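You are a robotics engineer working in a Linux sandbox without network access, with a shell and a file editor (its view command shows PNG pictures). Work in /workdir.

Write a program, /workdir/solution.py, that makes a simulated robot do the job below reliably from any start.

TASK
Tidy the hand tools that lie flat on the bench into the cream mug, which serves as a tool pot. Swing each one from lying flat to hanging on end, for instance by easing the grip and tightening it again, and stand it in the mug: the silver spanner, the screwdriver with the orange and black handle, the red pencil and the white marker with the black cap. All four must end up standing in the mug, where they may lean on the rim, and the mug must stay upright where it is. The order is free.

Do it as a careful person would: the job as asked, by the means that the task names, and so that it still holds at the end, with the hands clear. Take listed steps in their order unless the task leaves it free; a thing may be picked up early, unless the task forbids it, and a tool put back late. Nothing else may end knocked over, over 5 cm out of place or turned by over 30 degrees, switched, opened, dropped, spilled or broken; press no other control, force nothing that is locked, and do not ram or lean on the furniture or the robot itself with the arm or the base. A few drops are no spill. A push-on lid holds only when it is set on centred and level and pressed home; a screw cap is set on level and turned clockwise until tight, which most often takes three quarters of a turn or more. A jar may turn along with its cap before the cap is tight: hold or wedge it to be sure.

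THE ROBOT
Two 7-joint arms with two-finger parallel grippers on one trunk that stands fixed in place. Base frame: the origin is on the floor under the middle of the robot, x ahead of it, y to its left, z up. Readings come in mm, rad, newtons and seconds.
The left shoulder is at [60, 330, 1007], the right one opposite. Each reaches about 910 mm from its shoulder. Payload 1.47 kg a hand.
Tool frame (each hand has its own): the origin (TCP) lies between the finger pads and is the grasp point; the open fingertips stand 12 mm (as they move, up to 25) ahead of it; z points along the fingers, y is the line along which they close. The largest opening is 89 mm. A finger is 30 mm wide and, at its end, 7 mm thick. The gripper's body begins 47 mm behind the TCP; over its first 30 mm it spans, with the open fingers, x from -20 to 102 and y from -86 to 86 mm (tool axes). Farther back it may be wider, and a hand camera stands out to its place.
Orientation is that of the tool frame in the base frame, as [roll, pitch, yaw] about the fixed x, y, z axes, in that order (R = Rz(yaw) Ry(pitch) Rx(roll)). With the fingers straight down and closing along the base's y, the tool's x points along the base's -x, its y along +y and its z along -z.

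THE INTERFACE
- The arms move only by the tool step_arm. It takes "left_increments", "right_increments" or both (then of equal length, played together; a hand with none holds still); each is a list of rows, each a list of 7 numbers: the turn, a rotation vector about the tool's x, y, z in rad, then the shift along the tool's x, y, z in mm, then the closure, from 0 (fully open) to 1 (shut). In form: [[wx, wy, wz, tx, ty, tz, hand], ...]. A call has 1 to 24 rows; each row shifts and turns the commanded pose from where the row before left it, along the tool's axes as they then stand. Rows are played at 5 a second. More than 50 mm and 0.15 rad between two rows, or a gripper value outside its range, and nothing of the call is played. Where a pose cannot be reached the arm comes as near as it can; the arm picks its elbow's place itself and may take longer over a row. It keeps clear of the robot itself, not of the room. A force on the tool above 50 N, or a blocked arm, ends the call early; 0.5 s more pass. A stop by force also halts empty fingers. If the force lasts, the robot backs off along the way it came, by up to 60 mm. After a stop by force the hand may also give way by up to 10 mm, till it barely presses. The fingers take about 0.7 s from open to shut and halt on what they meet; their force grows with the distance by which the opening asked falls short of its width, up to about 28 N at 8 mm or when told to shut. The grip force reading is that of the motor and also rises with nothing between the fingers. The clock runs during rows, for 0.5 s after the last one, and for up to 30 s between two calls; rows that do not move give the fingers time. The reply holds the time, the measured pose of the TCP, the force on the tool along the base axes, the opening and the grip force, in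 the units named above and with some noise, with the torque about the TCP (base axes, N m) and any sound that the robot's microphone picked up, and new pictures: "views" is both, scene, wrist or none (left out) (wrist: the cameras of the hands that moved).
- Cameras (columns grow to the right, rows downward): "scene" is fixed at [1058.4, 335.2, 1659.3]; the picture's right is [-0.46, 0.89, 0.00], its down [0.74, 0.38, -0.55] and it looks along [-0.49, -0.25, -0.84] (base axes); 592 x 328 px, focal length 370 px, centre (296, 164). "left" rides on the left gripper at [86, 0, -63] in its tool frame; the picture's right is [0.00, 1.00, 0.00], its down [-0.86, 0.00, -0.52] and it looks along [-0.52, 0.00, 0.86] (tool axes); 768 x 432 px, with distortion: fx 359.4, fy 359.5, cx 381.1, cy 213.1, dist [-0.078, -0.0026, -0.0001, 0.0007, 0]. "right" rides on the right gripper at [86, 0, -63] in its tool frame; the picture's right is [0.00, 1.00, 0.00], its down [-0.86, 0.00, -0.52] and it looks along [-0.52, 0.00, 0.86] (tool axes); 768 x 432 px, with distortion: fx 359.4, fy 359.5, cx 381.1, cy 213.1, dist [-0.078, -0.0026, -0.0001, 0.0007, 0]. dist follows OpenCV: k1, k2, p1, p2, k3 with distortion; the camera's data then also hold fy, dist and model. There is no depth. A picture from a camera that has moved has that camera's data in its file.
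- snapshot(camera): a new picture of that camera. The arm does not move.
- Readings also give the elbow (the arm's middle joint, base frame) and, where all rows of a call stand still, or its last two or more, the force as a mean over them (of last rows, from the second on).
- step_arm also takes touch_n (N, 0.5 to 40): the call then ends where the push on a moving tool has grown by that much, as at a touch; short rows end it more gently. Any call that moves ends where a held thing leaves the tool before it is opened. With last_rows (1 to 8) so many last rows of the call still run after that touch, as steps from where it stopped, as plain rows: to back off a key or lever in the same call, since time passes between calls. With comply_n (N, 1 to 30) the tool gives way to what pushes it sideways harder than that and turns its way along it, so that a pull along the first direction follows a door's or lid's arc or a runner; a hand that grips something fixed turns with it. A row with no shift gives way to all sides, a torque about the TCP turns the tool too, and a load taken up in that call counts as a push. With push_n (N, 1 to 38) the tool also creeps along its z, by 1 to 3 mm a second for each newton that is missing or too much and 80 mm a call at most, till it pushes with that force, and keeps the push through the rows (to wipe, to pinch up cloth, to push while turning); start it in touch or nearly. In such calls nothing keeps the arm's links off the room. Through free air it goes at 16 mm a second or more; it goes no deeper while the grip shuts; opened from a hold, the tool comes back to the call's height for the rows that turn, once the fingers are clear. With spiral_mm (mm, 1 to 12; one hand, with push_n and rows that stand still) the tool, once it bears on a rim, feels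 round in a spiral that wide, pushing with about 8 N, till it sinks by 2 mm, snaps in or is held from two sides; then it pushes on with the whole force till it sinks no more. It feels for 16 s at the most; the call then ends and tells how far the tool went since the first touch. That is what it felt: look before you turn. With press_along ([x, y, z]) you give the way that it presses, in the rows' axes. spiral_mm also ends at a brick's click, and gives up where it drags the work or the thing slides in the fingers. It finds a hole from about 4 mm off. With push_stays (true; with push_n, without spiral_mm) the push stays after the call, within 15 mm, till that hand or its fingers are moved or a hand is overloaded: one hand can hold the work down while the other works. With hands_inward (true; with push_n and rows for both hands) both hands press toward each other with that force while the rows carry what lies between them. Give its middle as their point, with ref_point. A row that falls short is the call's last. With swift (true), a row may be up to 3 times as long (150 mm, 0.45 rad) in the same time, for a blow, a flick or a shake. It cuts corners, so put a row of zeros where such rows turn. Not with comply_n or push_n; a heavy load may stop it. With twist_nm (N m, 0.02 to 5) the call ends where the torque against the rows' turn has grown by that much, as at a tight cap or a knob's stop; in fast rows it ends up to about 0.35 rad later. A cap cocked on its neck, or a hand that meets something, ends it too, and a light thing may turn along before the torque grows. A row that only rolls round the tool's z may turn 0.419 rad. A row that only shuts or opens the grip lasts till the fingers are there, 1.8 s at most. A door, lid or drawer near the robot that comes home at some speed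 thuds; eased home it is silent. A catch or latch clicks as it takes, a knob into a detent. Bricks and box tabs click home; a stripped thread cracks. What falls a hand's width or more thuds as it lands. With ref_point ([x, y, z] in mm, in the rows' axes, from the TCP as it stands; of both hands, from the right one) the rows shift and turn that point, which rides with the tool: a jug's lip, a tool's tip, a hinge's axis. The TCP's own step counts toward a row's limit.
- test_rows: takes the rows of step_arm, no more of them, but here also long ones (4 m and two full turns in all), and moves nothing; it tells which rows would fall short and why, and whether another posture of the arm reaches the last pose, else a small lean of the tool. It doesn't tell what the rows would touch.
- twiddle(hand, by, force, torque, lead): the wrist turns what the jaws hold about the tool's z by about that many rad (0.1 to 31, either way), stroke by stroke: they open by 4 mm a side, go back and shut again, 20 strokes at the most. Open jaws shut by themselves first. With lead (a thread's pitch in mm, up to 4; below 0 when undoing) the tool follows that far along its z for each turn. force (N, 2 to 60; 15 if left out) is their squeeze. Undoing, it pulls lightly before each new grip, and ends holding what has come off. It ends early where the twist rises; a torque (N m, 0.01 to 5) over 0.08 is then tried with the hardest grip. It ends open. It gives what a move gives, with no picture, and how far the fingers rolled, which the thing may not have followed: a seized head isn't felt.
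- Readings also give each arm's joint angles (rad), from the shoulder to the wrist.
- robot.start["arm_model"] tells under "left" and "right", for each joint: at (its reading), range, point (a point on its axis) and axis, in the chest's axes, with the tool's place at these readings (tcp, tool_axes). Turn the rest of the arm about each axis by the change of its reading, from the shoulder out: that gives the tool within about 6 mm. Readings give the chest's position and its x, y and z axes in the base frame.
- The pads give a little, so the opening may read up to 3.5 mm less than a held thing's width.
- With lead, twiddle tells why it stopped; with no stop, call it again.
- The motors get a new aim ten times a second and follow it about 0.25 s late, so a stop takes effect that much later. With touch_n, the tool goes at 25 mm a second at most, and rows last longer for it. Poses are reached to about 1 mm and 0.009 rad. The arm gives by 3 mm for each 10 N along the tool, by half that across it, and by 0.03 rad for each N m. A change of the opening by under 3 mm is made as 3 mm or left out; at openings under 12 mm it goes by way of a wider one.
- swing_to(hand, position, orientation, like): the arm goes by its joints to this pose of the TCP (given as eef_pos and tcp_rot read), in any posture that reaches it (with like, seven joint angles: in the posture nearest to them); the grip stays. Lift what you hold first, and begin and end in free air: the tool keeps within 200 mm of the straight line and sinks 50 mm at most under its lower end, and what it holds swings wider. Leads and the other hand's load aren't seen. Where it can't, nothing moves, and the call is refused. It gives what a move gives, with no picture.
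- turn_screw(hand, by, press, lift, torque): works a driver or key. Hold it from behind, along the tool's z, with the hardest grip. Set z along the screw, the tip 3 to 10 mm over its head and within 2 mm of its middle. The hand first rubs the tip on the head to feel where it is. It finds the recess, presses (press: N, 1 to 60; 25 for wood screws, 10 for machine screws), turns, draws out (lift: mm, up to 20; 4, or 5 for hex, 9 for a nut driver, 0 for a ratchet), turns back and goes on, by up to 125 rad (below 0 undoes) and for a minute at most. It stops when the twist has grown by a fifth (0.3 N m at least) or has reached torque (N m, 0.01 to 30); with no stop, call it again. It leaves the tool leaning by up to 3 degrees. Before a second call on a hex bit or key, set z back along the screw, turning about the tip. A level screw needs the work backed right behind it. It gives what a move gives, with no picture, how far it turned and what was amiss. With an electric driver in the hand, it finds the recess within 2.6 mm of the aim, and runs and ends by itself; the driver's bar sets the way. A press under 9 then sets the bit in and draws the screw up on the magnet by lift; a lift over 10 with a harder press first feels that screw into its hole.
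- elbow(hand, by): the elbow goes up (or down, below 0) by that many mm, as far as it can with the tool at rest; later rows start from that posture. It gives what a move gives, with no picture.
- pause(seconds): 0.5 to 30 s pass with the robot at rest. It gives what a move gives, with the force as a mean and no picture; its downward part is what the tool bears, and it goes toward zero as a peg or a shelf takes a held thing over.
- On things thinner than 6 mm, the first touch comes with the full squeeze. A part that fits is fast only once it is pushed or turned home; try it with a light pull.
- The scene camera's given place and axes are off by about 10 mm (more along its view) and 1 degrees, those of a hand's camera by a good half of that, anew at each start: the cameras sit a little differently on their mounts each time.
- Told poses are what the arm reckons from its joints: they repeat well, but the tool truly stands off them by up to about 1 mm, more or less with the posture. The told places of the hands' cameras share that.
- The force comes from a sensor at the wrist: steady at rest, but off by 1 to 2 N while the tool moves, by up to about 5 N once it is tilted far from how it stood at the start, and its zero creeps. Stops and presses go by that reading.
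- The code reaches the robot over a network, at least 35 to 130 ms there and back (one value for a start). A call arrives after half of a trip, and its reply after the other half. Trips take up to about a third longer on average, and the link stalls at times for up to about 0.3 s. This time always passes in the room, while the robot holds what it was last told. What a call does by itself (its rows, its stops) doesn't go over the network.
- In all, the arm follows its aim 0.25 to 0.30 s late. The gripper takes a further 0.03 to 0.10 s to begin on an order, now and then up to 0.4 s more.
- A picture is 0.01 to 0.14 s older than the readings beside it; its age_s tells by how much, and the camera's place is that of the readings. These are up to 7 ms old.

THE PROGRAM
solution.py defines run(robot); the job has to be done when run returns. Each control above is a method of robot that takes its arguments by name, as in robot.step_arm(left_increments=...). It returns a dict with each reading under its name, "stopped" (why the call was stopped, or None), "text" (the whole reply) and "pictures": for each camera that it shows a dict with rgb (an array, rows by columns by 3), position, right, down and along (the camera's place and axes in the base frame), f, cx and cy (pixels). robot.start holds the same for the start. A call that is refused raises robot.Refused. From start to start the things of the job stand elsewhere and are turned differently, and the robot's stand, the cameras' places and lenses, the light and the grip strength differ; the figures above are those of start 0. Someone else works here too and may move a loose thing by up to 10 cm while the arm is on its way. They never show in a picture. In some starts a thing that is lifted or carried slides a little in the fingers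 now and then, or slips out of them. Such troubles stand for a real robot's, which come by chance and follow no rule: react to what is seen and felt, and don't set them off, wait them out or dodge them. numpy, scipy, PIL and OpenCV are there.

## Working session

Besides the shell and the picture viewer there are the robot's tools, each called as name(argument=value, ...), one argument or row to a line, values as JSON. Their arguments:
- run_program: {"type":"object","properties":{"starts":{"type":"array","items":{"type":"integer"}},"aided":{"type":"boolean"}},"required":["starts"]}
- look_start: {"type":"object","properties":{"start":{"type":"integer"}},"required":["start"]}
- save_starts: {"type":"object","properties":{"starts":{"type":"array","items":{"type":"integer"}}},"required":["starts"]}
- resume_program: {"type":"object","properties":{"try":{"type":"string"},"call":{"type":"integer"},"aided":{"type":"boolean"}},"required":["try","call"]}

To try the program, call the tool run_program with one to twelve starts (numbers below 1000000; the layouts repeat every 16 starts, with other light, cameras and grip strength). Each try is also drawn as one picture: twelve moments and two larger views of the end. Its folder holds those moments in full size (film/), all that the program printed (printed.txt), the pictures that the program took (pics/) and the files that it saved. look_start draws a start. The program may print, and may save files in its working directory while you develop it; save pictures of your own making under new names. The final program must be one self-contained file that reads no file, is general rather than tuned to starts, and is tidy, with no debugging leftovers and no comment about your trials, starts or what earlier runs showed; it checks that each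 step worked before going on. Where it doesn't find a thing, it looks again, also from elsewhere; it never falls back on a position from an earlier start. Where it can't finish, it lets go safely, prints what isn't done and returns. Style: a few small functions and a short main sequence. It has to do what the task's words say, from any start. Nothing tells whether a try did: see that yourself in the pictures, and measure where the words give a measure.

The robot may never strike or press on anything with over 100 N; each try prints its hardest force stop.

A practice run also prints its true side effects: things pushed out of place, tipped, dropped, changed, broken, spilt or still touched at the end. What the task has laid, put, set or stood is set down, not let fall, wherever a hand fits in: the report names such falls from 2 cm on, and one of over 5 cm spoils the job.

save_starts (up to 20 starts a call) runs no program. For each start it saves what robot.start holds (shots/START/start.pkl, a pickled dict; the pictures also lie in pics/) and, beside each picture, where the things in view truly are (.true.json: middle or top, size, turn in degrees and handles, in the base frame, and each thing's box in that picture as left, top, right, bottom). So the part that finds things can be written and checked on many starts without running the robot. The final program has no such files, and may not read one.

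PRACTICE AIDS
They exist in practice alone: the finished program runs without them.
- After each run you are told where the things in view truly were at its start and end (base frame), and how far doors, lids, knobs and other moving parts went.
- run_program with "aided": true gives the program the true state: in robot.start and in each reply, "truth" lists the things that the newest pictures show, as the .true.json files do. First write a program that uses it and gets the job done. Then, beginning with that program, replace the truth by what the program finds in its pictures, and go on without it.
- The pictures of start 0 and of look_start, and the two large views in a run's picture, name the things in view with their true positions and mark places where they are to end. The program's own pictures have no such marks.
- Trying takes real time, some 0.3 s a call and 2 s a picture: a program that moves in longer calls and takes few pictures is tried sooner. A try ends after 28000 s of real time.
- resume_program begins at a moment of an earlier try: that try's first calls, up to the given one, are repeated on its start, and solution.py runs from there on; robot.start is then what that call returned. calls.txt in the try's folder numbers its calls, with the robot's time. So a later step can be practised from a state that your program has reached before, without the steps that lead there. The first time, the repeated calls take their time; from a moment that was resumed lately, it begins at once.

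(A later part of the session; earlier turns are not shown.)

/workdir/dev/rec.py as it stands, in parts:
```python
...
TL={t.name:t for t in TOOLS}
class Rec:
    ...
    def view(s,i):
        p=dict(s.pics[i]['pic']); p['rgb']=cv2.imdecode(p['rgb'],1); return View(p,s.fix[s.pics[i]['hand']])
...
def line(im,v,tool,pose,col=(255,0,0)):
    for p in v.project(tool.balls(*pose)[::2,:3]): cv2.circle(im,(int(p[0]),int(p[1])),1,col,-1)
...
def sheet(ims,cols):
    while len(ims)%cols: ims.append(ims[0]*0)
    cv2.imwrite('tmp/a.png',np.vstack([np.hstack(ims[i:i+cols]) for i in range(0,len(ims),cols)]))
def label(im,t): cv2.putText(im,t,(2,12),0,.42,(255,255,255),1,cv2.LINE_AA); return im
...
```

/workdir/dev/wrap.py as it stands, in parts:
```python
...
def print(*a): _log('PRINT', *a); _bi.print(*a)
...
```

View /workdir/tmp/a.png

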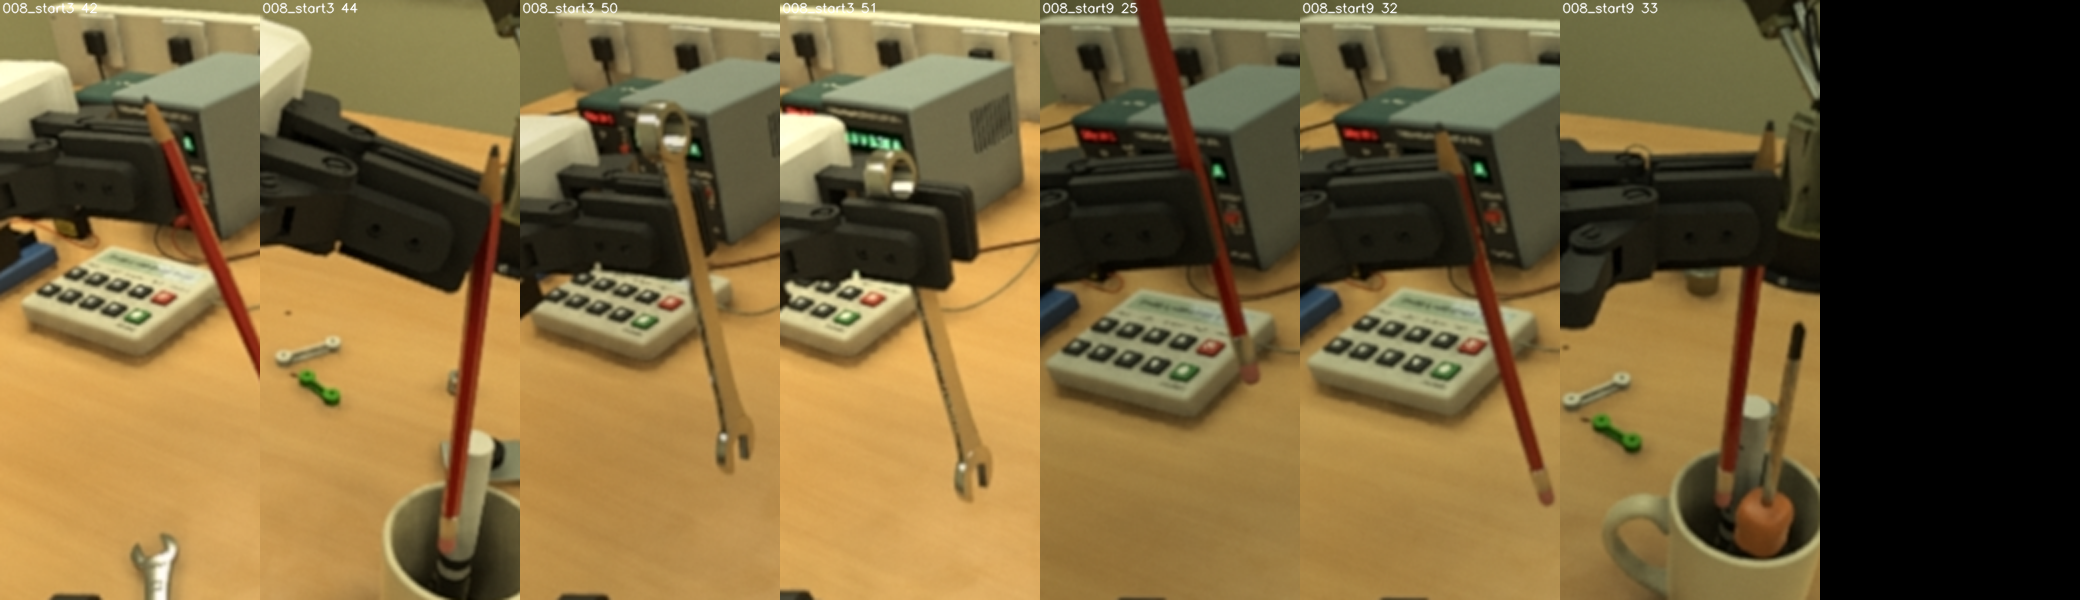

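```bash
cd /workdir; sed -n '/141.7 PRINT/,$p' runs/008_start12/log.txt | grep -v '      \|find_lying pencil\|find_lying spanner' | cut -c1-150 | head -50; grep -B7 'finger came' runs/008_start12/log.txt | sed 's/ q \[[^]]*\] elb [0-9]*//' | cut -c1-190 | head -20
cat > tmp/x.py <<'E'
import sys; sys.path.insert(0,'dev')
from rec import *
ims=[]
R=Rec('runs/008_start12')
for c in R.calls:
    if c['kind']=='lying' and c['tool']=='screwdriver' and len(c['ids'])==1:
        v=R.view(c['ids'][0]); im=v.picture['rgb'][...,::-1].copy(); line(im,v,TL['screwdriver'],c['r'][0]); ims.append(label(im,'%d %.2f'%(c['ids'][0],c['r'][1])))
sheet(ims[:6],2)
E
python3 tmp/x.py
```

```text
 73  141.7 PRINT screwdriver: it slipped out of the fingers
 91  167.8 find_lying screwdriver [16, 17, 18, 19] 0.30 mid [ 570. -139.  766.] ax [-25.  97.   0.] err [ 0.2 -0.9  0.5] (1.6s)
102  189.5 find_lying screwdriver [20, 21, 22, 23] 0.42 mid [ 570. -141.  766.] ax [-26.  96.   0.] err [ 0.4 -3.   0.5] (2.4s)
102  189.5 plan_grasp right (129, False) [ 563.  -113.9  775. ] yaw 105 (0.0s)
106  199.6 find_lying screwdriver [24] 0.60 mid [ 569. -139.  766.] ax [-27.  96.   0.] err [-1.1 -1.   0.5] (0.3s)
106  199.6 plan_grasp right (129, False) [ 561.3 -111.9  775. ] yaw 105 (0.0s)
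110  206.1 plan_carry [array([ 561., -111.,  830.]), array([ 561., -111.,  830.]), array([ 563., -189.,  830.])] (0.0s)
113  212.2 PRINT screwdriver: it slipped out of the fingers
130  237.8 find_lying screwdriver [25, 26, 27, 28] 0.32 mid [ 575. -129.  766.] ax [  6. 100.   0.] err [-3.8 -4.9  0.5] (1.9s)
130  237.8 plan_grasp right (129, False) [ 576.9 -100.8  775. ] yaw 86 (0.0s)
134  248.3 find_lying screwdriver [29] 0.57 mid [ 575. -127.  766.] ax [  6. 100.   0.] err [-4.3 -2.6  0.5] (0.3s)
134  248.3 plan_grasp right (129, False) [576.4 -98.5 775. ] yaw 86 (0.0s)
136  252.5 PRINT screwdriver: a finger came down on something
154  280.5 find_lying screwdriver [30, 31, 32, 33] 0.33 mid [ 575. -127.  766.] ax [  6. 100.   0.] err [-3.8 -3.1  0.5] (1.4s)
154  280.5 plan_grasp right (129, False) [577. -99. 775.] yaw 86 (0.0s)
158  291.2 find_lying screwdriver [34] 0.56 mid [ 575. -127.  766.] ax [  6. 100.   0.] err [-3.8 -2.6  0.5] (0.3s)
158  291.2 plan_grasp right (129, False) [576.8 -98.5 775. ] yaw 86 (0.0s)
160  295.6 PRINT screwdriver: a finger came down on something
167  306.1 plan_grasp left (147, False) [681.2 364.5 775. ] yaw -72 (0.0s)
171  313.4 plan_grasp left (147, False) [681.3 364.9 775. ] yaw -72 (0.0s)
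175  321.8 plan_carry [array([681., 365., 830.]), array([681., 365., 830.]), array([533., 277., 830.])] (0.0s)
180  332.1 find_mug [36] 0.58 [599.2  46.1 750. ] err [-1.9 -0.4] (0.1s)
182  333.6 find_held pencil [36, 37] 0.66 reach 149 pivot 1 depth 25 mid [552. 202. 950.] ax [  1.  -1. 100.] err [ 0.5 -2.5 -5.1] (0.5s)
182  333.6 plan_slot [-22.   6.   0.] swerve 0.0 (1.0s)
184  337.1 find_held pencil [36, 38] 0.62 reach 149 pivot 0 depth 21 mid [578.  52. 948.] ax [ -0.  -0. 100.] err [-0.2  1.7 -4.2] (0.4s)
184  337.1 find_mug [38] 0.58 [599.5  46.6 750. ] err [-1.6  0.1] (0.1s)
186  345.5 lower True foot [-0.7  0.9 -3.8] (15.0s)
202  367.6 find_mug [39, 40, 41] 0.55 [600.6  46.9 750. ] err [-0.5  0.4] (0.4s)
202  367.6 find_handle 11 true 15.0 (0.0s)
202  367.6 find_standing marker [39, 40, 41] 0.54 mid [619.  53. 837.] ax [  4.  -1. 100.] err [ 0.2 -1.6  3.2] (0.5s)
202  367.6 find_standing pencil [39, 40, 41] 0.72 mid [608.  32. 827.] ax [ 30. -52.  80.] err [-2.1  1.3  0.2] (0.6s)
202  367.6 plan_grasp left (126, False) [494.5 359.2 775. ] yaw -78 (0.0s)
206  374.7 plan_grasp left (126, False) [495.2 360.7 775. ] yaw -78 (0.0s)
211  382.7 PRINT spanner: the fingers did not close on it
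229  409.8 find_lying screwdriver [43, 44, 45, 46] 0.32 mid [ 575. -130.  766.] ax [  6. 100.   0.] err [-3.7 -5.7  0.5] (1.3s)
229  409.8 plan_grasp left (126, False) [540.6 439.3 775. ] yaw -81 (0.0s)
233  418.1 plan_grasp left (126, False) [540.8 440.4 775. ] yaw -80 (0.0s)
237  426.6 plan_carry [array([541., 440., 830.]), array([541., 440., 830.]), array([532., 277., 830.])] (0.0s)
242  437.1 find_mug [48] 0.56 [599.1  46.1 750. ] err [-2.  -0.4] (0.1s)
244  438.6 find_held spanner [48, 49] 0.32 reach 124 pivot -1 depth 21 mid [552. 203. 955.] ax [ -0.   1. 100.] err [ 0.5  1.2 -1.2] (0.4s)
244  438.6 plan_slot [ 6. 22.  0.] swerve -0.3 (1.8s)
246  443.0 find_held spanner [48, 50] 0.35 reach 125 pivot -2 depth 21 mid [605.  68. 952.] ax [  0.   4. 100.] err [ 0.8  0.8 -0.7] (0.4s)
246  443.0 find_mug [50] 0.51 [599.1  46.2 750. ] err [-2.  -0.3] (0.1s)
248  451.1 lower True foot [ 0.4 -0.9 -4.1] (13.3s)
264  472.4 find_mug [51, 52, 53] 0.52 [600.6  46.9 750. ] err [-0.5  0.4] (0.2s)
264  472.4 find_handle 16 true 15.0 (0.0s)
264  472.4 find_standing marker [51, 52, 53] 0.45 mid [620.  49. 837.] ax [  3.   2. 100.] err [-0.3 -2.   3.2] (0.4s)
264  472.4 find_standing pencil [51, 52, 53] 0.75 mid [609.  31. 829.] ax [ 20. -53.  82.] err [-2.5  1.6 -0.9] (0.5s)
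264  472.4 find_standing spanner [51, 52, 53] 0.38 mid [599.  75. 843.] ax [-1. 24. 97.] err [-0.7 -3.6 -0.5] (0.5s)
264  472.4 plan_grasp right (129, False) [ 577.1 -101.7  775. ] yaw 86 (0.0s)
131  242.5       step_ r [ 400 -330 1100] w 19.5 F [ 0. -0. -0.]  
132  246.6       step_ r [ 577 -101 1011] w 19.5 F [ 0.  0. -0.]  
133  248.3       step_ r [ 577 -102  854] w 19.5 F [ 0.  0. -0.]  
134  248.3 find_lying screwdriver [29] 0.57 mid [ 575. -127.  766.] ax [  6. 100.   0.] err [-4.3 -2.6  0.5] (0.3s)
134  248.3 plan_grasp right (129, False) [576.4 -98.5 775. ] yaw 86 (0.0s)
135  250.6       step_ r [577 -96 820] w 19.5 F [-0.  0. -1.]  
136  252.5       step_ r [576 -98 799] w 19.5 F [-0. -0. -0.] STOP stopped in row 6 (right hand): the force on the tool changed 
136  252.5 PRINT screwdriver: a finger came down on something
--
155  285.4       step_ r [ 400 -330 1100] w 19.5 F [-0.  0. -0.]  
156  289.4       step_ r [ 577  -98 1011] w 19.5 F [ 0. -0. -0.]  
157  291.2       step_ r [ 576 -100  855] w 19.5 F [-0.  0. -0.]  
158  291.2 find_lying screwdriver [34] 0.56 mid [ 575. -127.  766.] ax [  6. 100.   0.] err [-3.8 -2.6  0.5] (0.3s)
158  291.2 plan_grasp right (129, False) [576.8 -98.5 775. ] yaw 86 (0.0s)
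159  293.5       step_ r [577 -97 820] w 19.5 F [-0.  0. -0.]  
160  295.6       step_ r [577 -98 798] w 19.5 F [-0. -0. -0.] STOP stopped in row 7 (right hand): the force on the tool changed 
160  295.6 PRINT screwdriver: a finger came down on something
--
265  475.7       step_ r [ 400 -329 1099] w 19.5 F [-0. -0. -0.]  
266  479.1       step_ r [ 577 -101 1010] w 19.5 F [-0.  0. -1.]  
```

View /workdir/tmp/a.png

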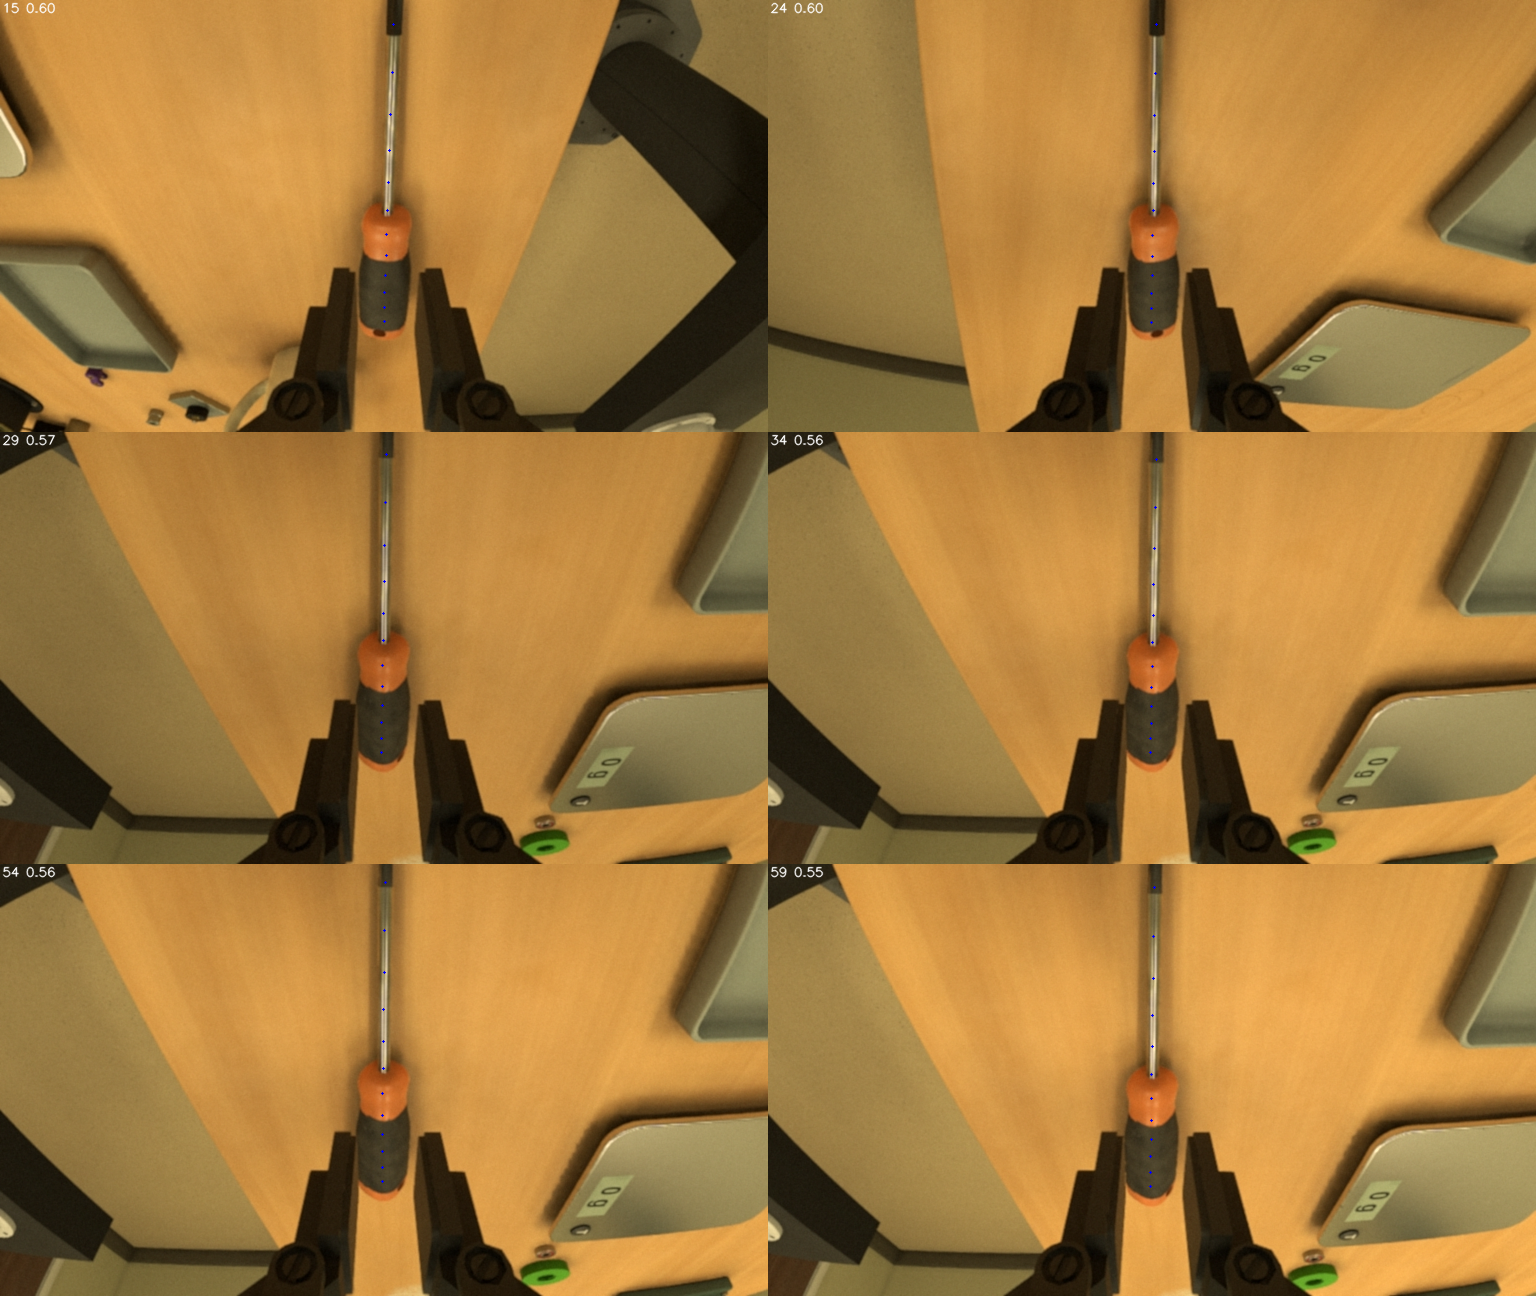

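```bash
cd /workdir; for s in 5 7 13 14; do echo == $s; grep -v '      ' runs/008_start$s/log.txt | grep -v 'find_mug\|plan_carry\|find_handle\|calib' | awk '!($3=="find_lying" && $5!~/\]$/ && $9<0.22)' | sed 's/mid \[[^]]*\] ax \[[^]]*\]//; s/([0-9.]*s)//' | cut -c1-120 | grep -v 'find_held marker\|find_held pencil\|find_held screw' ; done | head -230
```

```text
== 5
 14   25.6 find_lying screwdriver [0, 1, 2, 3] 0.26  err [ 4.8 -4.4  0.5] 
 14   25.6 find_lying pencil [0, 1, 2, 3] 0.69  err [1.2 0.5 0. ] 
 14   25.6 find_lying spanner [0, 1, 2, 3] 0.54  err [-1.7  0.8  0. ] 
 26   51.9 find_lying marker [4, 5, 6, 7] 0.74  err [2.2 0.3 0. ] 
 26   51.9 find_lying screwdriver [4, 5, 6, 7] 0.41  err [ 2.3 -0.4  0.5] 
 26   51.9 find_lying pencil [4, 5, 6, 7] 0.54  err [0.2 3.  0. ] 
 26   51.9 find_lying spanner [4, 5, 6, 7] 0.30  err [-2.1  0.9  0. ] 
 26   51.9 plan_grasp right (123, False) [ 722.  -275.7  775. ] yaw 0 
 30   64.2 find_lying marker [8] 0.90  err [-1.9  0.2  0. ] 
 30   64.2 plan_grasp right (123, False) [ 717.9 -275.3  775. ] yaw 0 
 41   83.7 plan_slot [18.  8.  0.] swerve 0.0 
 45   93.9 lower True foot [ 0.7  0.3 -3.6] 
 61  115.2 find_standing marker [12, 13, 14] 0.60  err [-2.3 -1.7  3.1] 
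 61  115.2 plan_grasp right (129, False) [ 616.4 -188.3  775. ] yaw 163 
 65  124.0 find_lying screwdriver [15] 0.60  err [ 1.  -0.7  0.5] 
 65  124.0 plan_grasp right (129, False) [ 615.2 -188.4  775. ] yaw 162 
 76  142.8 plan_slot [ -8. -12.   0.] swerve 0.0 
 80  153.2 lower True foot [ 0.8  1.3 -0.1] 
 96  175.1 find_standing marker [19, 20, 21] 0.45  err [-2.4  0.3  3.2] 
 96  175.1 find_standing screwdriver [19, 20, 21] 0.34  err [1.7 3.7 1.7] 
 96  175.1 plan_grasp left (147, False) [643.1 182.2 775. ] yaw -121 
100  183.4 find_lying pencil [22] 0.84  err [0.6 2.3 0. ] 
100  183.4 plan_grasp left (147, False) [644.  181.3 775. ] yaw -120 
111  203.5 plan_slot [-24.   8.   0.] swerve 0.0 
115  215.9 lower True foot [ 0.3 -0.5 -2.7] 
131  237.1 find_standing marker [26, 27, 28] 0.48  err [-2.3 -1.   3.2] 
131  237.1 find_standing screwdriver [26, 27, 28] 0.31  err [-0.5  5.4  1.6] 
131  237.1 find_standing pencil [26, 27, 28] 0.59  err [ 1.1 -0.3  0.4] 
131  237.1 plan_grasp left (126, False) [535.7 238.3 775. ] yaw 80 
135  245.7 find_lying spanner [29] 0.69  err [-1.3 -2.3  0. ] 
135  245.7 plan_grasp left (126, False) [536.5 235.1 775. ] yaw 79 
147  268.9 find_held spanner [30, 31] 0.30 reach 126 pivot -0 depth 19  err [-0.4  2.9  0.9] 
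147  268.9 plan_slot [ 0. 22.  0.] swerve 0.0 
149  273.7 find_held spanner [30, 32] 0.29 reach 126 pivot -1 depth 22  err [ 0.9 -1.1  0.9] 
151  281.4 lower True foot [1.9 0.5 0.5] 
167  303.4 find_standing marker [33, 34, 35] 0.49  err [-1.2 -0.4  3.1] 
167  303.4 find_standing screwdriver [33, 34, 35] 0.28  err [-2.2  3.3  0.2] 
167  303.4 find_standing pencil [33, 34, 35] 0.60  err [0.6 1.4 1.3] 
167  303.4 find_standing spanner [33, 34, 35] 0.23  err [14.4 47.3 12.6] 
201  360.6 find_standing marker [44, 45, 46] 0.47  err [-2.4 -1.2  3.2] 
201  360.6 find_standing screwdriver [44, 45, 46] 0.31  err [-0.5  4.9 -0.1] 
201  360.6 find_standing pencil [44, 45, 46] 0.62  err [1.7 1.  1.9] 
201  360.6 find_standing spanner [44, 45, 46] 0.23  err [26.6 39.6  9.4] 
224  403.6 SHORT left [ 495.    5. 1024.] [-11.  80.] by [-12.  39.   8.] 7.0
235  421.6 find_standing marker [55, 56, 57] 0.42  err [0.5 1.7 3.2] 
235  421.6 find_standing screwdriver [55, 56, 57] 0.27  err [-1.7  2.4 -0.3] 
235  421.6 find_standing pencil [55, 56, 57] 0.47  err [ 0.4  3.9 -0.2] 
235  421.6 find_standing spanner [55, 56, 57] 0.33  err [-8.9  1.4  0.6] 
235  421.6 PRINT All four tools stand in the mug.
== 7
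 14   25.3 find_lying pencil [0, 1, 2, 3] 0.63  err [-1.2 -1.   0. ] 
 14   25.3 find_lying spanner [0, 1, 2, 3] 0.56  err [-0.7 -2.2  0. ] 
 26   51.0 find_lying marker [4, 5, 6, 7] 0.63  err [1.7 0.3 0. ] 
 26   51.0 find_lying screwdriver [4, 5, 6, 7] 0.44  err [-1.  -1.8  0.5] 
 26   51.0 find_lying pencil [4, 5, 6, 7] 0.59  err [1.2 0.4 0. ] 
 26   51.0 find_lying spanner [4, 5, 6, 7] 0.40  err [3.8 4.5 0. ] 
 26   51.0 plan_grasp right (123, True) [ 661.9 -275.3  775. ] yaw 179 
 30   65.0 find_lying marker [8] 0.87  err [2.9 1.1 0. ] 
 30   65.0 plan_grasp right (123, True) [ 663.1 -275.2  775. ] yaw -179 
 41   84.7 plan_slot [18.  8.  0.] swerve 0.0 
 45   94.8 lower True foot [ 0.5 -0.1 -2.9] 
 61  115.8 find_standing marker [12, 13, 14] 0.40  err [-6.6 -4.  -0.9] 
 61  115.8 plan_grasp right (129, False) [ 605.5 -253.   775. ] yaw 80 
 65  122.6 find_lying screwdriver [15] 0.63  err [ 0.8 -0.8  0.5] 
 65  122.6 plan_grasp right (129, False) [ 607.2 -252.   775. ] yaw 81 
 76  140.1 plan_slot [ -8. -16.   0.] swerve 0.0 
 80  150.2 lower True foot [1.4 0.2 0. ] 
 96  170.0 find_standing marker [19, 20, 21] 0.29  err [ 2.6  8.5 -0. ] 
 96  170.0 find_standing screwdriver [19, 20, 21] 0.34  err [2.6 4.9 1.7] 
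 96  170.0 plan_grasp left (147, True) [660.1 236.3 775. ] yaw 173 
101  180.3 find_lying pencil [22] 0.85  err [ 2.5 -0.2  0. ] 
101  180.3 plan_grasp left (147, True) [661.5 236.4 775. ] yaw 172 
106  187.7 PRINT pencil: the fingers did not close on it
125  217.2 find_lying pencil [23, 24, 25, 26] 0.71  err [-2.9 -0.3  0. ] 
125  217.2 find_lying spanner [23, 24, 25, 26] 0.58  err [-0.7 -0.1  0. ] 
125  217.2 plan_grasp left (125, True) [660.8 150.  775. ] yaw 173 
130  228.6 find_lying pencil [27] 0.96  err [ 2.3 -0.   0. ] 
130  228.6 plan_grasp left (125, True) [666.  149.9 775. ] yaw 173 
143  249.0 plan_slot [-22.   6.   0.] swerve 0.0 
147  260.2 lower True foot [ 0.4 -1.2  3.4] 
154  268.4 SHORT right [ 400. -330. 1100.] [17. 29.] by [ 56. 174. -48.] 33.0
163  278.5 find_standing marker [32, 33, 34] 0.35  err [-2.5  8.9 -0.6] 
163  278.5 find_standing screwdriver [32, 33, 34] 0.28  err [1.  5.6 1.7] 
163  278.5 find_standing pencil [32, 33, 34] 0.57  err [-4.  -2.6  2. ] 
163  278.5 plan_grasp left (126, False) [574.  117.3 775. ] yaw -98 
167  286.4 find_lying spanner [35] 0.69  err [1.6 4.8 0. ] 
167  286.4 plan_grasp left (126, False) [576.  122.2 775. ] yaw -98 
178  302.2 find_held spanner [36, 37] 0.36 reach 120 pivot 1 depth 22  err [0.8 0.4 0.8] 
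178  302.2 plan_slot [-10.  18.   0.] swerve 0.0 
180  307.2 find_held spanner [36, 38] 0.33 reach 127 pivot -1 depth 22  err [ 0.5 -1.2 -4.8] 
182  315.4 lower True foot [-0.2 -0.4 -5.3] 
189  324.0 SHORT right [ 400. -330. 1100.] [17. 29.] by [ 54. 174. -48.] 33.0
198  334.3 find_standing marker [39, 40, 41] 0.24  err [ 0.1  8.5 -0.1] 
198  334.3 find_standing screwdriver [39, 40, 41] 0.27  err [2.4 5.4 1.7] 
198  334.3 find_standing pencil [39, 40, 41] 0.53  err [-0.8 -2.3  1.7] 
198  334.3 find_standing spanner [39, 40, 41] 0.34  err [ 9.  -7.1  1.6] 
210  357.8 SHORT right [ 626. -196. 1022.] [-80.  15.] by [-42.   8.   6.] 24.0
214  364.4 SHORT right [ 553. -200. 1007.] [80. 31.] by [-2. 11. 13.] 21.0
232  391.7 find_standing marker [50, 51, 52] 0.23  err [-34.   -3.5  -1.6] 
232  391.7 find_standing screwdriver [50, 51, 52] 0.29  err [0.4 5.8 1.4] 
232  391.7 find_standing pencil [50, 51, 52] 0.60  err [ 2.1 -6.9  3.5] 
232  391.7 find_standing spanner [50, 51, 52] 0.34  err [-1.   4.   1.6] 
244  414.6 SHORT right [ 536. -126. 1022.] [-80.  15.] by [-10. -16.   4.] 7.0
255  434.6 SHORT left [ 486.  -79. 1024.] [-19.  80.] by [-14.  72.  14.] 9.0
257  437.3 SHORT left [ 400.  330. 1100.] [-17.  29.] by [  48. -224.  -41.] 28.0
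260  441.8 SHORT right [ 685. -230.  994.] [87. 69.] by [-142.  -49.   51.] 40.0
262  443.5 SHORT right [ 690. -138. 1054.] [87. 34.] by [-145. -137.   -9.] 37.0
266  447.6 find_standing marker [61, 62, 63] 0.25  err [-39.8   0.8  -3.6] 
266  447.6 find_standing screwdriver [61, 62, 63] 0.34  err [2.7 3.2 1.7] 
266  447.6 find_standing pencil [61, 62, 63] 0.31  err [ 17.1 -15.4   1.7] 
266  447.6 find_standing spanner [61, 62, 63] 0.32  err [-0.7 -7.1 -1.1] 
267  453.8 SHORT left [ 666.  386. 1022.] [80. 15.] by [-46. -59.   8.] 22.0
271  460.1 SHORT left [ 593.  390. 1007.] [-80.  31.] by [ -4. -23.  29.] 44.0
278  472.1 SHORT right [ 666. -286. 1022.] [-80.  15.] by [-63. -11.  19.] 23.0
282  475.6 SHORT right [ 593. -290. 1007.] [80. 31.] by [-4. 38. 50.] 75.0
284  476.6 SHORT right [ 628. -167. 1010.] [20. 20.] by [-34. -72.  38.] 20.0
286  477.5 SHORT right [ 400. -330. 1100.] [17. 29.] by [184.  88. -50.] 12.0
294  489.7 SHORT left [717.  54. 994.] [-99.  69.] by [-158.  138.   52.] 45.0
296  490.6 SHORT left [ 702.  -37. 1054.] [-99.  34.] by [-142.  229.   -8.] 43.0
300  495.0 find_standing marker [72, 73, 74] 0.32  err [-14.9  12.4  -1.4] 
300  495.0 find_standing screwdriver [72, 73, 74] 0.24  err [-2.   6.3 -0.4] 
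300  495.0 find_standing pencil [72, 73, 74] 0.49  err [ 1.4 -0.8 -0.8] 
300  495.0 find_standing spanner [72, 73, 74] 0.27  err [9.3 4.6 1. ] 
301  500.7 SHORT left [ 626.  296. 1022.] [80. 15.] by [-32.   5.  10.] 13.0
305  507.0 SHORT left [ 553.  300. 1007.] [-80.  31.] by [ -1. -16.  20.] 30.0
312  519.7 SHORT right [ 626. -196. 1022.] [-80.  15.] by [-46. -27.  16.] 20.0
316  523.7 SHORT right [ 553. -200. 1007.] [80. 31.] by [-3. 32. 44.] 66.0
318  525.1 SHORT right [ 588.  -77. 1010.] [20. 20.] by [-19. -36.  16.] 9.0
320  526.1 SHORT right [ 400. -330. 1100.] [17. 29.] by [137. 178. -61.] 2.0
330  540.9 SHORT left [ 666.  -44. 1054.] [-59.  34.] by [-27.  46. -36.] 20.0
334  546.4 find_standing marker [83, 84, 85] 0.30  err [-17.1   0.   -6.6] 
334  546.4 find_standing screwdriver [83, 84, 85] 0.32  err [1.  2.  1.7] 
334  546.4 find_standing pencil [83, 84, 85] 0.55  err [-1.2  1.5 -0. ] 
334  546.4 find_standing spanner [83, 84, 85] 0.27  err [27.4 -4.1  1.5] 
334  546.4 PRINT All four tools stand in the mug.
== 13
 14   29.0 find_lying marker [0, 1, 2, 3] 0.42  err [ 4.1 -0.8  0. ] 
 14   29.0 find_lying pencil [0, 1, 2, 3] 0.70  err [1.3 3.4 0. ] 
 14   29.0 find_lying spanner [0, 1, 2, 3] 0.48  err [-0.8  3.8  0. ] 
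 26   55.6 find_lying marker [4, 5, 6, 7] 0.79  err [1.4 1.3 0. ] 
 26   55.6 find_lying screwdriver [4, 5, 6, 7] 0.46  err [0.5 2.3 0.5] 
 26   55.6 find_lying pencil [4, 5, 6, 7] 0.44  err [13.5 20.6  0. ] 
 26   55.6 plan_grasp right (123, False) [ 671.2 -224.4  775. ] yaw 0 
 30   68.0 find_lying marker [8] 0.87  err [-2.5  0.6  0. ] 
 30   68.0 plan_grasp right (123, False) [ 667.3 -224.9  775. ] yaw 0 
 41   89.7 plan_slot [18.  8.  0.] swerve 0.0 
 45  100.6 lower True foot [-0.2  1.1 -5.7] 
 61  121.4 find_standing marker [12, 13, 14] 0.62  err [-1.5 -1.3  3. ] 
 61  121.4 plan_grasp right (129, False) [ 540.5 -225.9  775. ] yaw -90 
 65  129.8 find_lying screwdriver [15] 0.62  err [-0.   4.2  0.5] 
 65  129.8 plan_grasp right (129, False) [ 540. -224.  775.] yaw -89 
 77  154.3 plan_slot [ -4. -14.   0.] swerve 0.0 
 81  165.6 lower True foot [-0.   0.3 -3.2] 
 97  187.6 find_standing marker [19, 20, 21] 0.48  err [1.3 1.1 3.2] 
 97  187.6 find_standing screwdriver [19, 20, 21] 0.36  err [0.2 2.6 1.7] 
 97  187.6 plan_grasp left (147, False) [719.9 366.5 775. ] yaw 56 
101  195.3 find_lying pencil [22] 0.93  err [ 0.1 -0.4  0. ] 
101  195.3 plan_grasp left (147, True) [705.4 346.2 775. ] yaw 58 
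105  200.3 find_lying pencil [23] 0.94  err [0.2 0.  0. ] 
105  200.3 plan_grasp left (147, True) [705.5 346.7 775. ] yaw 58 
117  223.3 plan_slot [-22.   6.   0.] swerve 0.0 
121  235.4 lower True foot [ 1.2 -0.7 -0.8] 
137  257.5 find_standing marker [27, 28, 29] 0.45  err [ 2.2 -1.7  3. ] 
137  257.5 find_standing screwdriver [27, 28, 29] 0.29  err [0.3 6.  1.6] 
137  257.5 find_standing pencil [27, 28, 29] 0.56  err [-1.5 -0.7  1. ] 
137  257.5 plan_grasp left (126, False) [564.8 441.8 775. ] yaw 89 
141  266.5 find_lying spanner [30] 0.66  err [-0.1 -3.2  0. ] 
141  266.5 plan_grasp left (126, False) [566.1 434.7 775. ] yaw 88 
153  290.5 find_held spanner [31, 32] 0.36 reach 124 pivot 0 depth 20  err [ 0.3  2.5 -1.5] 
153  290.5 plan_slot [-6. 20.  0.] swerve 0.0 
155  295.5 find_held spanner [31, 33] 0.31 reach 128 pivot -1 depth 21  err [ 1.5  0.9 -4.5] 
157  303.9 lower True foot [-0.  -0.5 -3.7] 
173  326.1 find_standing marker [34, 35, 36] 0.41  err [ 3.1 -1.7  3. ] 
173  326.1 find_standing screwdriver [34, 35, 36] 0.22  err [-0.6  6.2  1.4] 
173  326.1 find_standing pencil [34, 35, 36] 0.68  err [ 1.8 -0.9  0.3] 
173  326.1 find_standing spanner [34, 35, 36] 0.38  err [2.2 0.2 0.7] 
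207  385.5 find_standing marker [45, 46, 47] 0.41  err [ 3.4 -0.8  3.1] 
207  385.5 find_standing screwdriver [45, 46, 47] 0.31  err [-0.7  6.6  1.5] 
207  385.5 find_standing pencil [45, 46, 47] 0.54  err [ 2.   1.1 -0.4] 
207  385.5 find_standing spanner [45, 46, 47] 0.37  err [4.3 4.7 1.2] 
207  385.5 PRINT All four tools stand in the mug.
== 14
 14   25.3 find_lying marker [0, 1, 2, 3] 0.43  err [ 4.2 -0.6  0. ] 
 14   25.3 find_lying screwdriver [0, 1, 2, 3] 0.31  err [2.5 2.5 0.5] 
 14   25.3 find_lying pencil [0, 1, 2, 3] 0.75  err [-1.5 -0.3  0. ] 
 14   25.3 find_lying spanner [0, 1, 2, 3] 0.53  err [-1.2  3.1  0. ] 
 26   52.6 find_lying marker [4, 5, 6, 7] 0.68  err [2.6 1.  0. ] 
 26   52.6 find_lying screwdriver [4, 5, 6, 7] 0.35  err [1.4 2.5 0.5] 
 26   52.6 find_lying spanner [4, 5, 6, 7] 0.24  err [-5.6 -3.8  0. ] 
 26   52.6 plan_grasp right (123, False) [ 722.3 -173.3  775. ] yaw 2 
 30   65.7 find_lying marker [8] 0.83  err [ 1.9 -0.6  0. ] 
 30   65.7 plan_grasp right (123, False) [ 721.6 -175.9  775. ] yaw 0 
 41   87.7 plan_slot [18.  8.  0.] swerve 0.0 
 45   97.6 lower True foot [-0.2 -0.4 -2.4] 
 61  118.9 find_standing marker [12, 13, 14] 0.60  err [-1.3 -1.6  3.2] 
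 61  118.9 plan_grasp right (129, False) [ 591.6 -175.6  775. ] yaw -89 
 65  126.8 find_lying screwdriver [15] 0.55  err [-0.3  0.7  0.5] 
 65  126.8 plan_grasp right (129, False) [ 589.9 -177.4  775. ] yaw -89 
 77  150.3 plan_slot [-12.  -8.   0.] swerve 0.0 
 81  161.9 lower True foot [-0.7 -1.5 -2.3] 
 97  184.3 find_standing marker [19, 20, 21] 0.43  err [0.7 1.1 3. ] 
 97  184.3 find_standing screwdriver [19, 20, 21] 0.30  err [0.1 2.1 1.7] 
 97  184.3 plan_grasp left (147, False) [726.6 475.3 775. ] yaw 50 
101  191.8 find_lying pencil [22] 0.95  err [-1.2 -2.7  0. ] 
101  191.8 plan_grasp left (147, False) [727.2 472.7 775. ] yaw 49 
113  213.4 plan_slot [-22.  14.   0.] swerve 0.0 
117  225.4 lower True foot [ 0.1 -1.3 -3.7] 
133  247.1 find_standing marker [26, 27, 28] 0.45  err [ 0.7 -1.2  3.2] 
133  247.1 find_standing screwdriver [26, 27, 28] 0.28  err [0.7 5.9 1.7] 
133  247.1 find_standing pencil [26, 27, 28] 0.50  err [-0.9  1.3  0.9] 
133  247.1 plan_grasp left (126, False) [545.  360.8 775. ] yaw 104 
137  256.7 find_lying spanner [29] 0.63  err [ 0.4 -5.2  0. ] 
137  256.7 plan_grasp left (126, False) [547.  352.6 775. ] yaw 104 
142  264.3 PRINT spanner: the fingers did not close on it
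160  292.4 find_lying spanner [30, 31, 32, 33] 0.50  err [-0.8  2.9  0. ] 
160  292.4 plan_grasp left (112, True) [646.9 252.6 775. ] yaw -76 
164  299.0 find_lying spanner [34] 0.64  err [-1.   3.1  0. ] 
164  299.0 plan_grasp left (112, True) [646.9 252.8 775. ] yaw -75 
169  307.3 PRINT spanner: it slipped out of the fingers
187  333.1 find_lying spanner [35, 36, 37, 38] 0.50  err [-0.9  2.9  0. ] 
187  333.1 plan_grasp left (112, True) [639.2 241.2 775. ] yaw -80 
191  339.7 find_lying spanner [39] 0.62  err [-0.5  2.6  0. ] 
191  339.7 plan_grasp left (112, True) [639.4 240.9 775. ] yaw -80 
202  357.2 find_held spanner [40, 41] 0.37 reach 110 pivot -2 depth 24  err [-1.2 -0.9 -0.1] 
204  358.7 find_held spanner [40, 42] 0.36 reach 111 pivot -3 depth 23  err [-1.2 -0.3 -0.7] 
204  358.7 plan_slot [-4. 20.  0.] swerve 0.0 
206  363.7 find_held spanner [40, 43] 0.36 reach 110 pivot -2 depth 24  err [-0.6 -0.7  0.1] 
208  371.4 lower True foot [-0.1 -0.  -0.7] 
224  391.6 find_standing marker [44, 45, 46] 0.38  err [2.6 1.2 3.1] 
```

```bash
cd /workdir; sed -n '/ 137 /,/ 218 /p' runs/008_start7/log.txt | grep ' r \[\|SHORT' | sed 's/ F \[[^]]*\]//' | cut -c1-190; python3 - <<'E'
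import pickle
s=pickle.load(open('shots/0/start.pkl','rb'))
for h in ('left','right'): print(h,s['arm_model'][h]['range'])
E
grep -c SHORT runs/008*/log.txt
```

```text
left [[-3.05433, 3.05433], [-2.02458, 2.05949], [-3.05433, 3.05433], [-0.05236, 3.15905], [-3.05433, 3.05433], [-1.65806, 3.10669], [-3.05433, 3.05433]]
right [[-3.05433, 3.05433], [-2.02458, 2.05949], [-3.05433, 3.05433], [-0.05236, 3.15905], [-3.05433, 3.05433], [-1.65806, 3.10669], [-3.05433, 3.05433]]
runs/008_start10/log.txt:0
runs/008_start11/log.txt:7
runs/008_start12/log.txt:0
runs/008_start13/log.txt:0
runs/008_start14/log.txt:5
runs/008_start15/log.txt:8
runs/008_start2/log.txt:3
runs/008_start3/log.txt:0
runs/008_start5/log.txt:1
runs/008_start7/log.txt:24
runs/008_start8/log.txt:0
runs/008_start9/log.txt:0
```

```bash
cd /workdir; awk '$1>=128 && $1<=222' runs/008_start7/log.txt | grep ' r \[\|SHORT' | sed 's/ F \[[^]]*\]//' | cut -c1-230; for s in 11 14 15 2; do echo == $s; grep -B1 SHORT runs/008_start$s/log.txt | grep -v '^--' | sed 's/ F \[[^]]*\]//' | cut -c1-200; done
```

```text
138  246.3       step_ r [ 490  -52 1023] w 88.9 q [ 2.3  1.3 -1.6  2.3  2.7  0.1 -1.3] elb 1084  
152  266.8       step_ r [ 489  -50 1025] w 88.9 q [ 2.4  1.3 -1.6  2.3  2.7  0.1 -1.3] elb 1086  
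154  268.4       step_ r [ 456 -156 1052] w 88.9 q [ 3.1  0.6 -2.4  2.6  2.1 -0.2 -1.5] elb 1274  
154  268.4 SHORT right [ 400. -330. 1100.] [17. 29.] by [ 56. 174. -48.] 33.0
155  269.2       step_ r [ 456 -155 1052] w 88.9 q [ 3.1  0.6 -2.4  2.5  2.1 -0.2 -1.5] elb 1274  
156  270.1       elbow r [ 456 -155 1052] w 88.9 q [ 3.1  0.6 -2.4  2.5  2.1 -0.2 -1.5] elb 1274  
175  300.9       step_ r [ 490  -51 1024] w 88.9 q [ 2.4  1.3 -1.6  2.3  2.7  0.1 -1.3] elb 1084  
187  322.3       step_ r [ 487  -51 1024] w 88.9 q [ 2.4  1.3 -1.6  2.3  2.8  0.1 -1.5] elb 1098  
189  324.0       step_ r [ 454 -156 1052] w 88.9 q [ 3.1  0.6 -2.4  2.5  2.2 -0.2 -1.6] elb 1273  
189  324.0 SHORT right [ 400. -330. 1100.] [17. 29.] by [ 54. 174. -48.] 33.0
190  324.8       step_ r [ 455 -156 1052] w 88.9 q [ 3.1  0.6 -2.4  2.5  2.2 -0.2 -1.6] elb 1274  
191  325.7       elbow r [ 455 -156 1052] w 88.9 q [ 3.1  0.6 -2.4  2.5  2.2 -0.2 -1.6] elb 1274  
210  357.8       step_ r [ 585 -188 1028] w 88.9 q [ 0.5  1.  -0.2  0.5  2.9 -1.6 -1.8] elb 1130  
210  357.8 SHORT right [ 626. -196. 1022.] [-80.  15.] by [-42.   8.   6.] 24.0
212  360.3       step_ r [ 549 -160 1061] w 88.9 q [ 0.6  0.1 -0.1  1.7  2.6 -0.8 -2.3] elb 1292  
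214  364.4       step_ r [ 551 -189 1020] w 88.9 q [-0.6  1.5  2.2  1.7  1.6 -1.7 -3.1] elb 1048  
214  364.4 SHORT right [ 553. -200. 1007.] [80. 31.] by [-2. 11. 13.] 21.0
216  366.6       step_ r [ 588  -77 1010] w 88.9 q [-0.   1.1  1.6  1.   1.8 -1.6 -2.5] elb 1145  
218  370.1       step_ r [ 400 -330 1100] w 88.9 q [-1.5  1.   2.4  2.1  2.2 -1.4 -2.4] elb 1202  
219  371.7       step_ r [ 399 -330 1100] w 88.9 q [-1.5  1.   2.4  2.1  2.2 -1.4 -2.4] elb 1201  
220  373.1       elbow r [ 400 -330 1100] w 88.9 q [-2.2  0.5  2.5  2.   2.8 -1.1 -3.1] elb 1278  
221  376.7       step_ r [ 488  -51 1024] w 88.9 q [-1.8 -0.2  2.8  2.5  1.  -1.1 -0.3] elb 1279  
== 11
109  199.1       step_ r [ 434  -33 1040] w 88.8 q [ 2.7  1.1 -1.8  2.5  2.1  0.2 -1. ] elb 1146  
109  199.1 SHORT right [ 443.   49. 1024.] [19. 80.] by [ -9. -82.  16.] 11.0
121  220.3       step_ r [ 439   12 1032] w 88.8 q [ 2.6  1.  -1.7  2.3  3.   0.  -2. ] elb 1177  
121  220.3 SHORT right [ 443.   48. 1024.] [19. 80.] by [ -4. -37.   7.] 5.0
123  222.2       step_ r [ 426 -101 1053] w 88.8 q [ 3.1  0.6 -2.4  2.4  3.1 -0.2 -2.7] elb 1275  
123  222.2 SHORT right [ 400. -330. 1100.] [17. 29.] by [ 26. 229. -47.] 31.0
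148  259.2       step_ r [ 426 -110 1054] w 88.8 q [ 3.1  0.6 -2.5  2.4  3.1 -0.3 -2.7] elb 1276  
148  259.2 SHORT right [ 400. -330. 1100.] [17. 29.] by [ 26. 220. -46.] 29.0
173  299.7       step_ r [ 440   16 1030] w 88.8 q [ 2.5  1.  -1.7  2.3  3.1  0.  -2.1] elb 1177  
173  299.7 SHORT right [ 443.   49. 1024.] [19. 80.] by [ -4. -33.   6.] 5.0
185  319.9       step_ r [ 440   16 1030] w 88.8 q [ 2.5  1.  -1.7  2.3  3.1  0.  -2.1] elb 1177  
185  319.9 SHORT right [ 443.   50. 1024.] [19. 80.] by [ -3. -34.   6.] 5.0
187  322.0       step_ r [ 427 -100 1053] w 88.8 q [ 3.1  0.6 -2.4  2.4  2.9 -0.2 -2.5] elb 1276  
187  322.0 SHORT right [ 400. -330. 1100.] [17. 29.] by [ 27. 230. -47.] 31.0
== 14
281  487.3       step_ l [ 448   94 1038] w 88.4 q [ 2.6  1.2 -1.8  2.6  2.2  0.2 -1. ] elb 1135  
281  487.3 SHORT left [ 458.   42. 1024.] [-9. 80.] by [-10.  52.  14.] 10.0
315  543.8       step_ r [ 445  -15 1037] w 88.7 q [ 2.6  1.  -1.7  2.4  2.3  0.1 -1.3] elb 1165  
315  543.8 SHORT right [ 455.   61. 1024.] [19. 80.] by [-10. -76.  13.] 10.0
349  600.9       step_ r [ 445  -15 1037] w 88.7 q [ 2.6  1.  -1.7  2.4  2.3  0.1 -1.3] elb 1167  
349  600.9 SHORT right [ 455.   62. 1024.] [19. 80.] by [-10. -76.  13.] 10.0
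383  655.6       step_ r [ 446  -13 1038] w 88.7 q [ 2.6  1.  -1.7  2.4  2.3  0.1 -1.2] elb 1165  
383  655.6 SHORT right [ 455.   62. 1024.] [19. 80.] by [ -9. -75.  13.] 10.0
417  712.1       step_ l [ 448   96 1038] w 88.4 q [ 2.6  1.2 -1.8  2.6  2.1  0.2 -1. ] elb 1128  
417  712.1 SHORT left [ 457.   42. 1024.] [-9. 80.] by [-9. 54. 14.] 9.0
== 15
112  205.9       step_ r [ 444  -79 1039] w 88.8 q [ 2.6  1.2 -1.8  2.6  2.1  0.2 -1. ] elb 1132  
112  205.9 SHORT right [ 455.  -19. 1024.] [12. 80.] by [-11. -60.  15.] 10.0
124  226.6       step_ r [ 451  -38 1029] w 88.8 q [ 2.5  1.  -1.8  2.4  3.   0.  -2. ] elb 1162  
124  226.6 SHORT right [ 455.  -18. 1024.] [12. 80.] by [ -4. -21.   5.] 3.0
126  229.0       step_ r [ 434 -138 1053] w 88.8 q [ 3.1  0.6 -2.5  2.4  2.9 -0.2 -2.4] elb 1272  
126  229.0 SHORT right [ 400. -330. 1100.] [17. 29.] by [ 34. 192. -47.] 32.0
147  262.1       step_ r [ 450  -40 1030] w 88.8 q [ 2.5  1.  -1.8  2.4  3.   0.  -2. ] elb 1164  
147  262.1 SHORT right [ 454.  -19. 1024.] [12. 80.] by [ -4. -21.   6.] 4.0
159  282.4       step_ r [ 451  -39 1030] w 88.8 q [ 2.5  1.  -1.8  2.4  3.   0.  -2. ] elb 1164  
159  282.4 SHORT right [ 454.  -19. 1024.] [12. 80.] by [ -4. -20.   6.] 4.0
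161  284.3       step_ r [ 432 -145 1053] w 88.8 q [ 3.1  0.6 -2.5  2.4  2.9 -0.3 -2.5] elb 1273  
161  284.3 SHORT right [ 400. -330. 1100.] [17. 29.] by [ 32. 185. -47.] 30.0
182  317.8       step_ r [ 581 -186 1029] w 88.8 q [ 0.5  1.  -0.4  0.4  3.1 -1.7 -1.8] elb 1127  
182  317.8 SHORT right [ 626. -196. 1022.] [-80.  15.] by [-45.  10.   7.] 23.0
186  324.9       step_ r [ 551 -189 1021] w 88.8 q [-0.6  1.5  2.2  1.7  1.6 -1.6 -3.1] elb 1051  
186  324.9 SHORT right [ 553. -200. 1007.] [80. 31.] by [-2. 11. 14.] 21.0
== 2
110  203.0       step_ r [ 481   -4 1034] w 88.8 q [ 2.4  1.1 -1.6  2.3  2.4  0.2 -1.3] elb 1138  
110  203.0 SHORT right [ 494.   49. 1024.] [16. 80.] by [-13. -53.  10.] 7.0
124  224.9       step_ r [ 456 -100 1053] w 88.8 q [ 3.1  0.5 -2.3  2.5  2.  -0.2 -1.5] elb 1282  
124  224.9 SHORT right [ 400. -330. 1100.] [17. 29.] by [ 56. 229. -47.] 31.0
164  293.2       step_ r [ 456 -100 1054] w 88.8 q [ 3.1  0.5 -2.3  2.5  2.1 -0.2 -1.5] elb 1282  
164  293.2 SHORT right [ 400. -330. 1100.] [17. 29.] by [ 56. 229. -46.] 31.0
```

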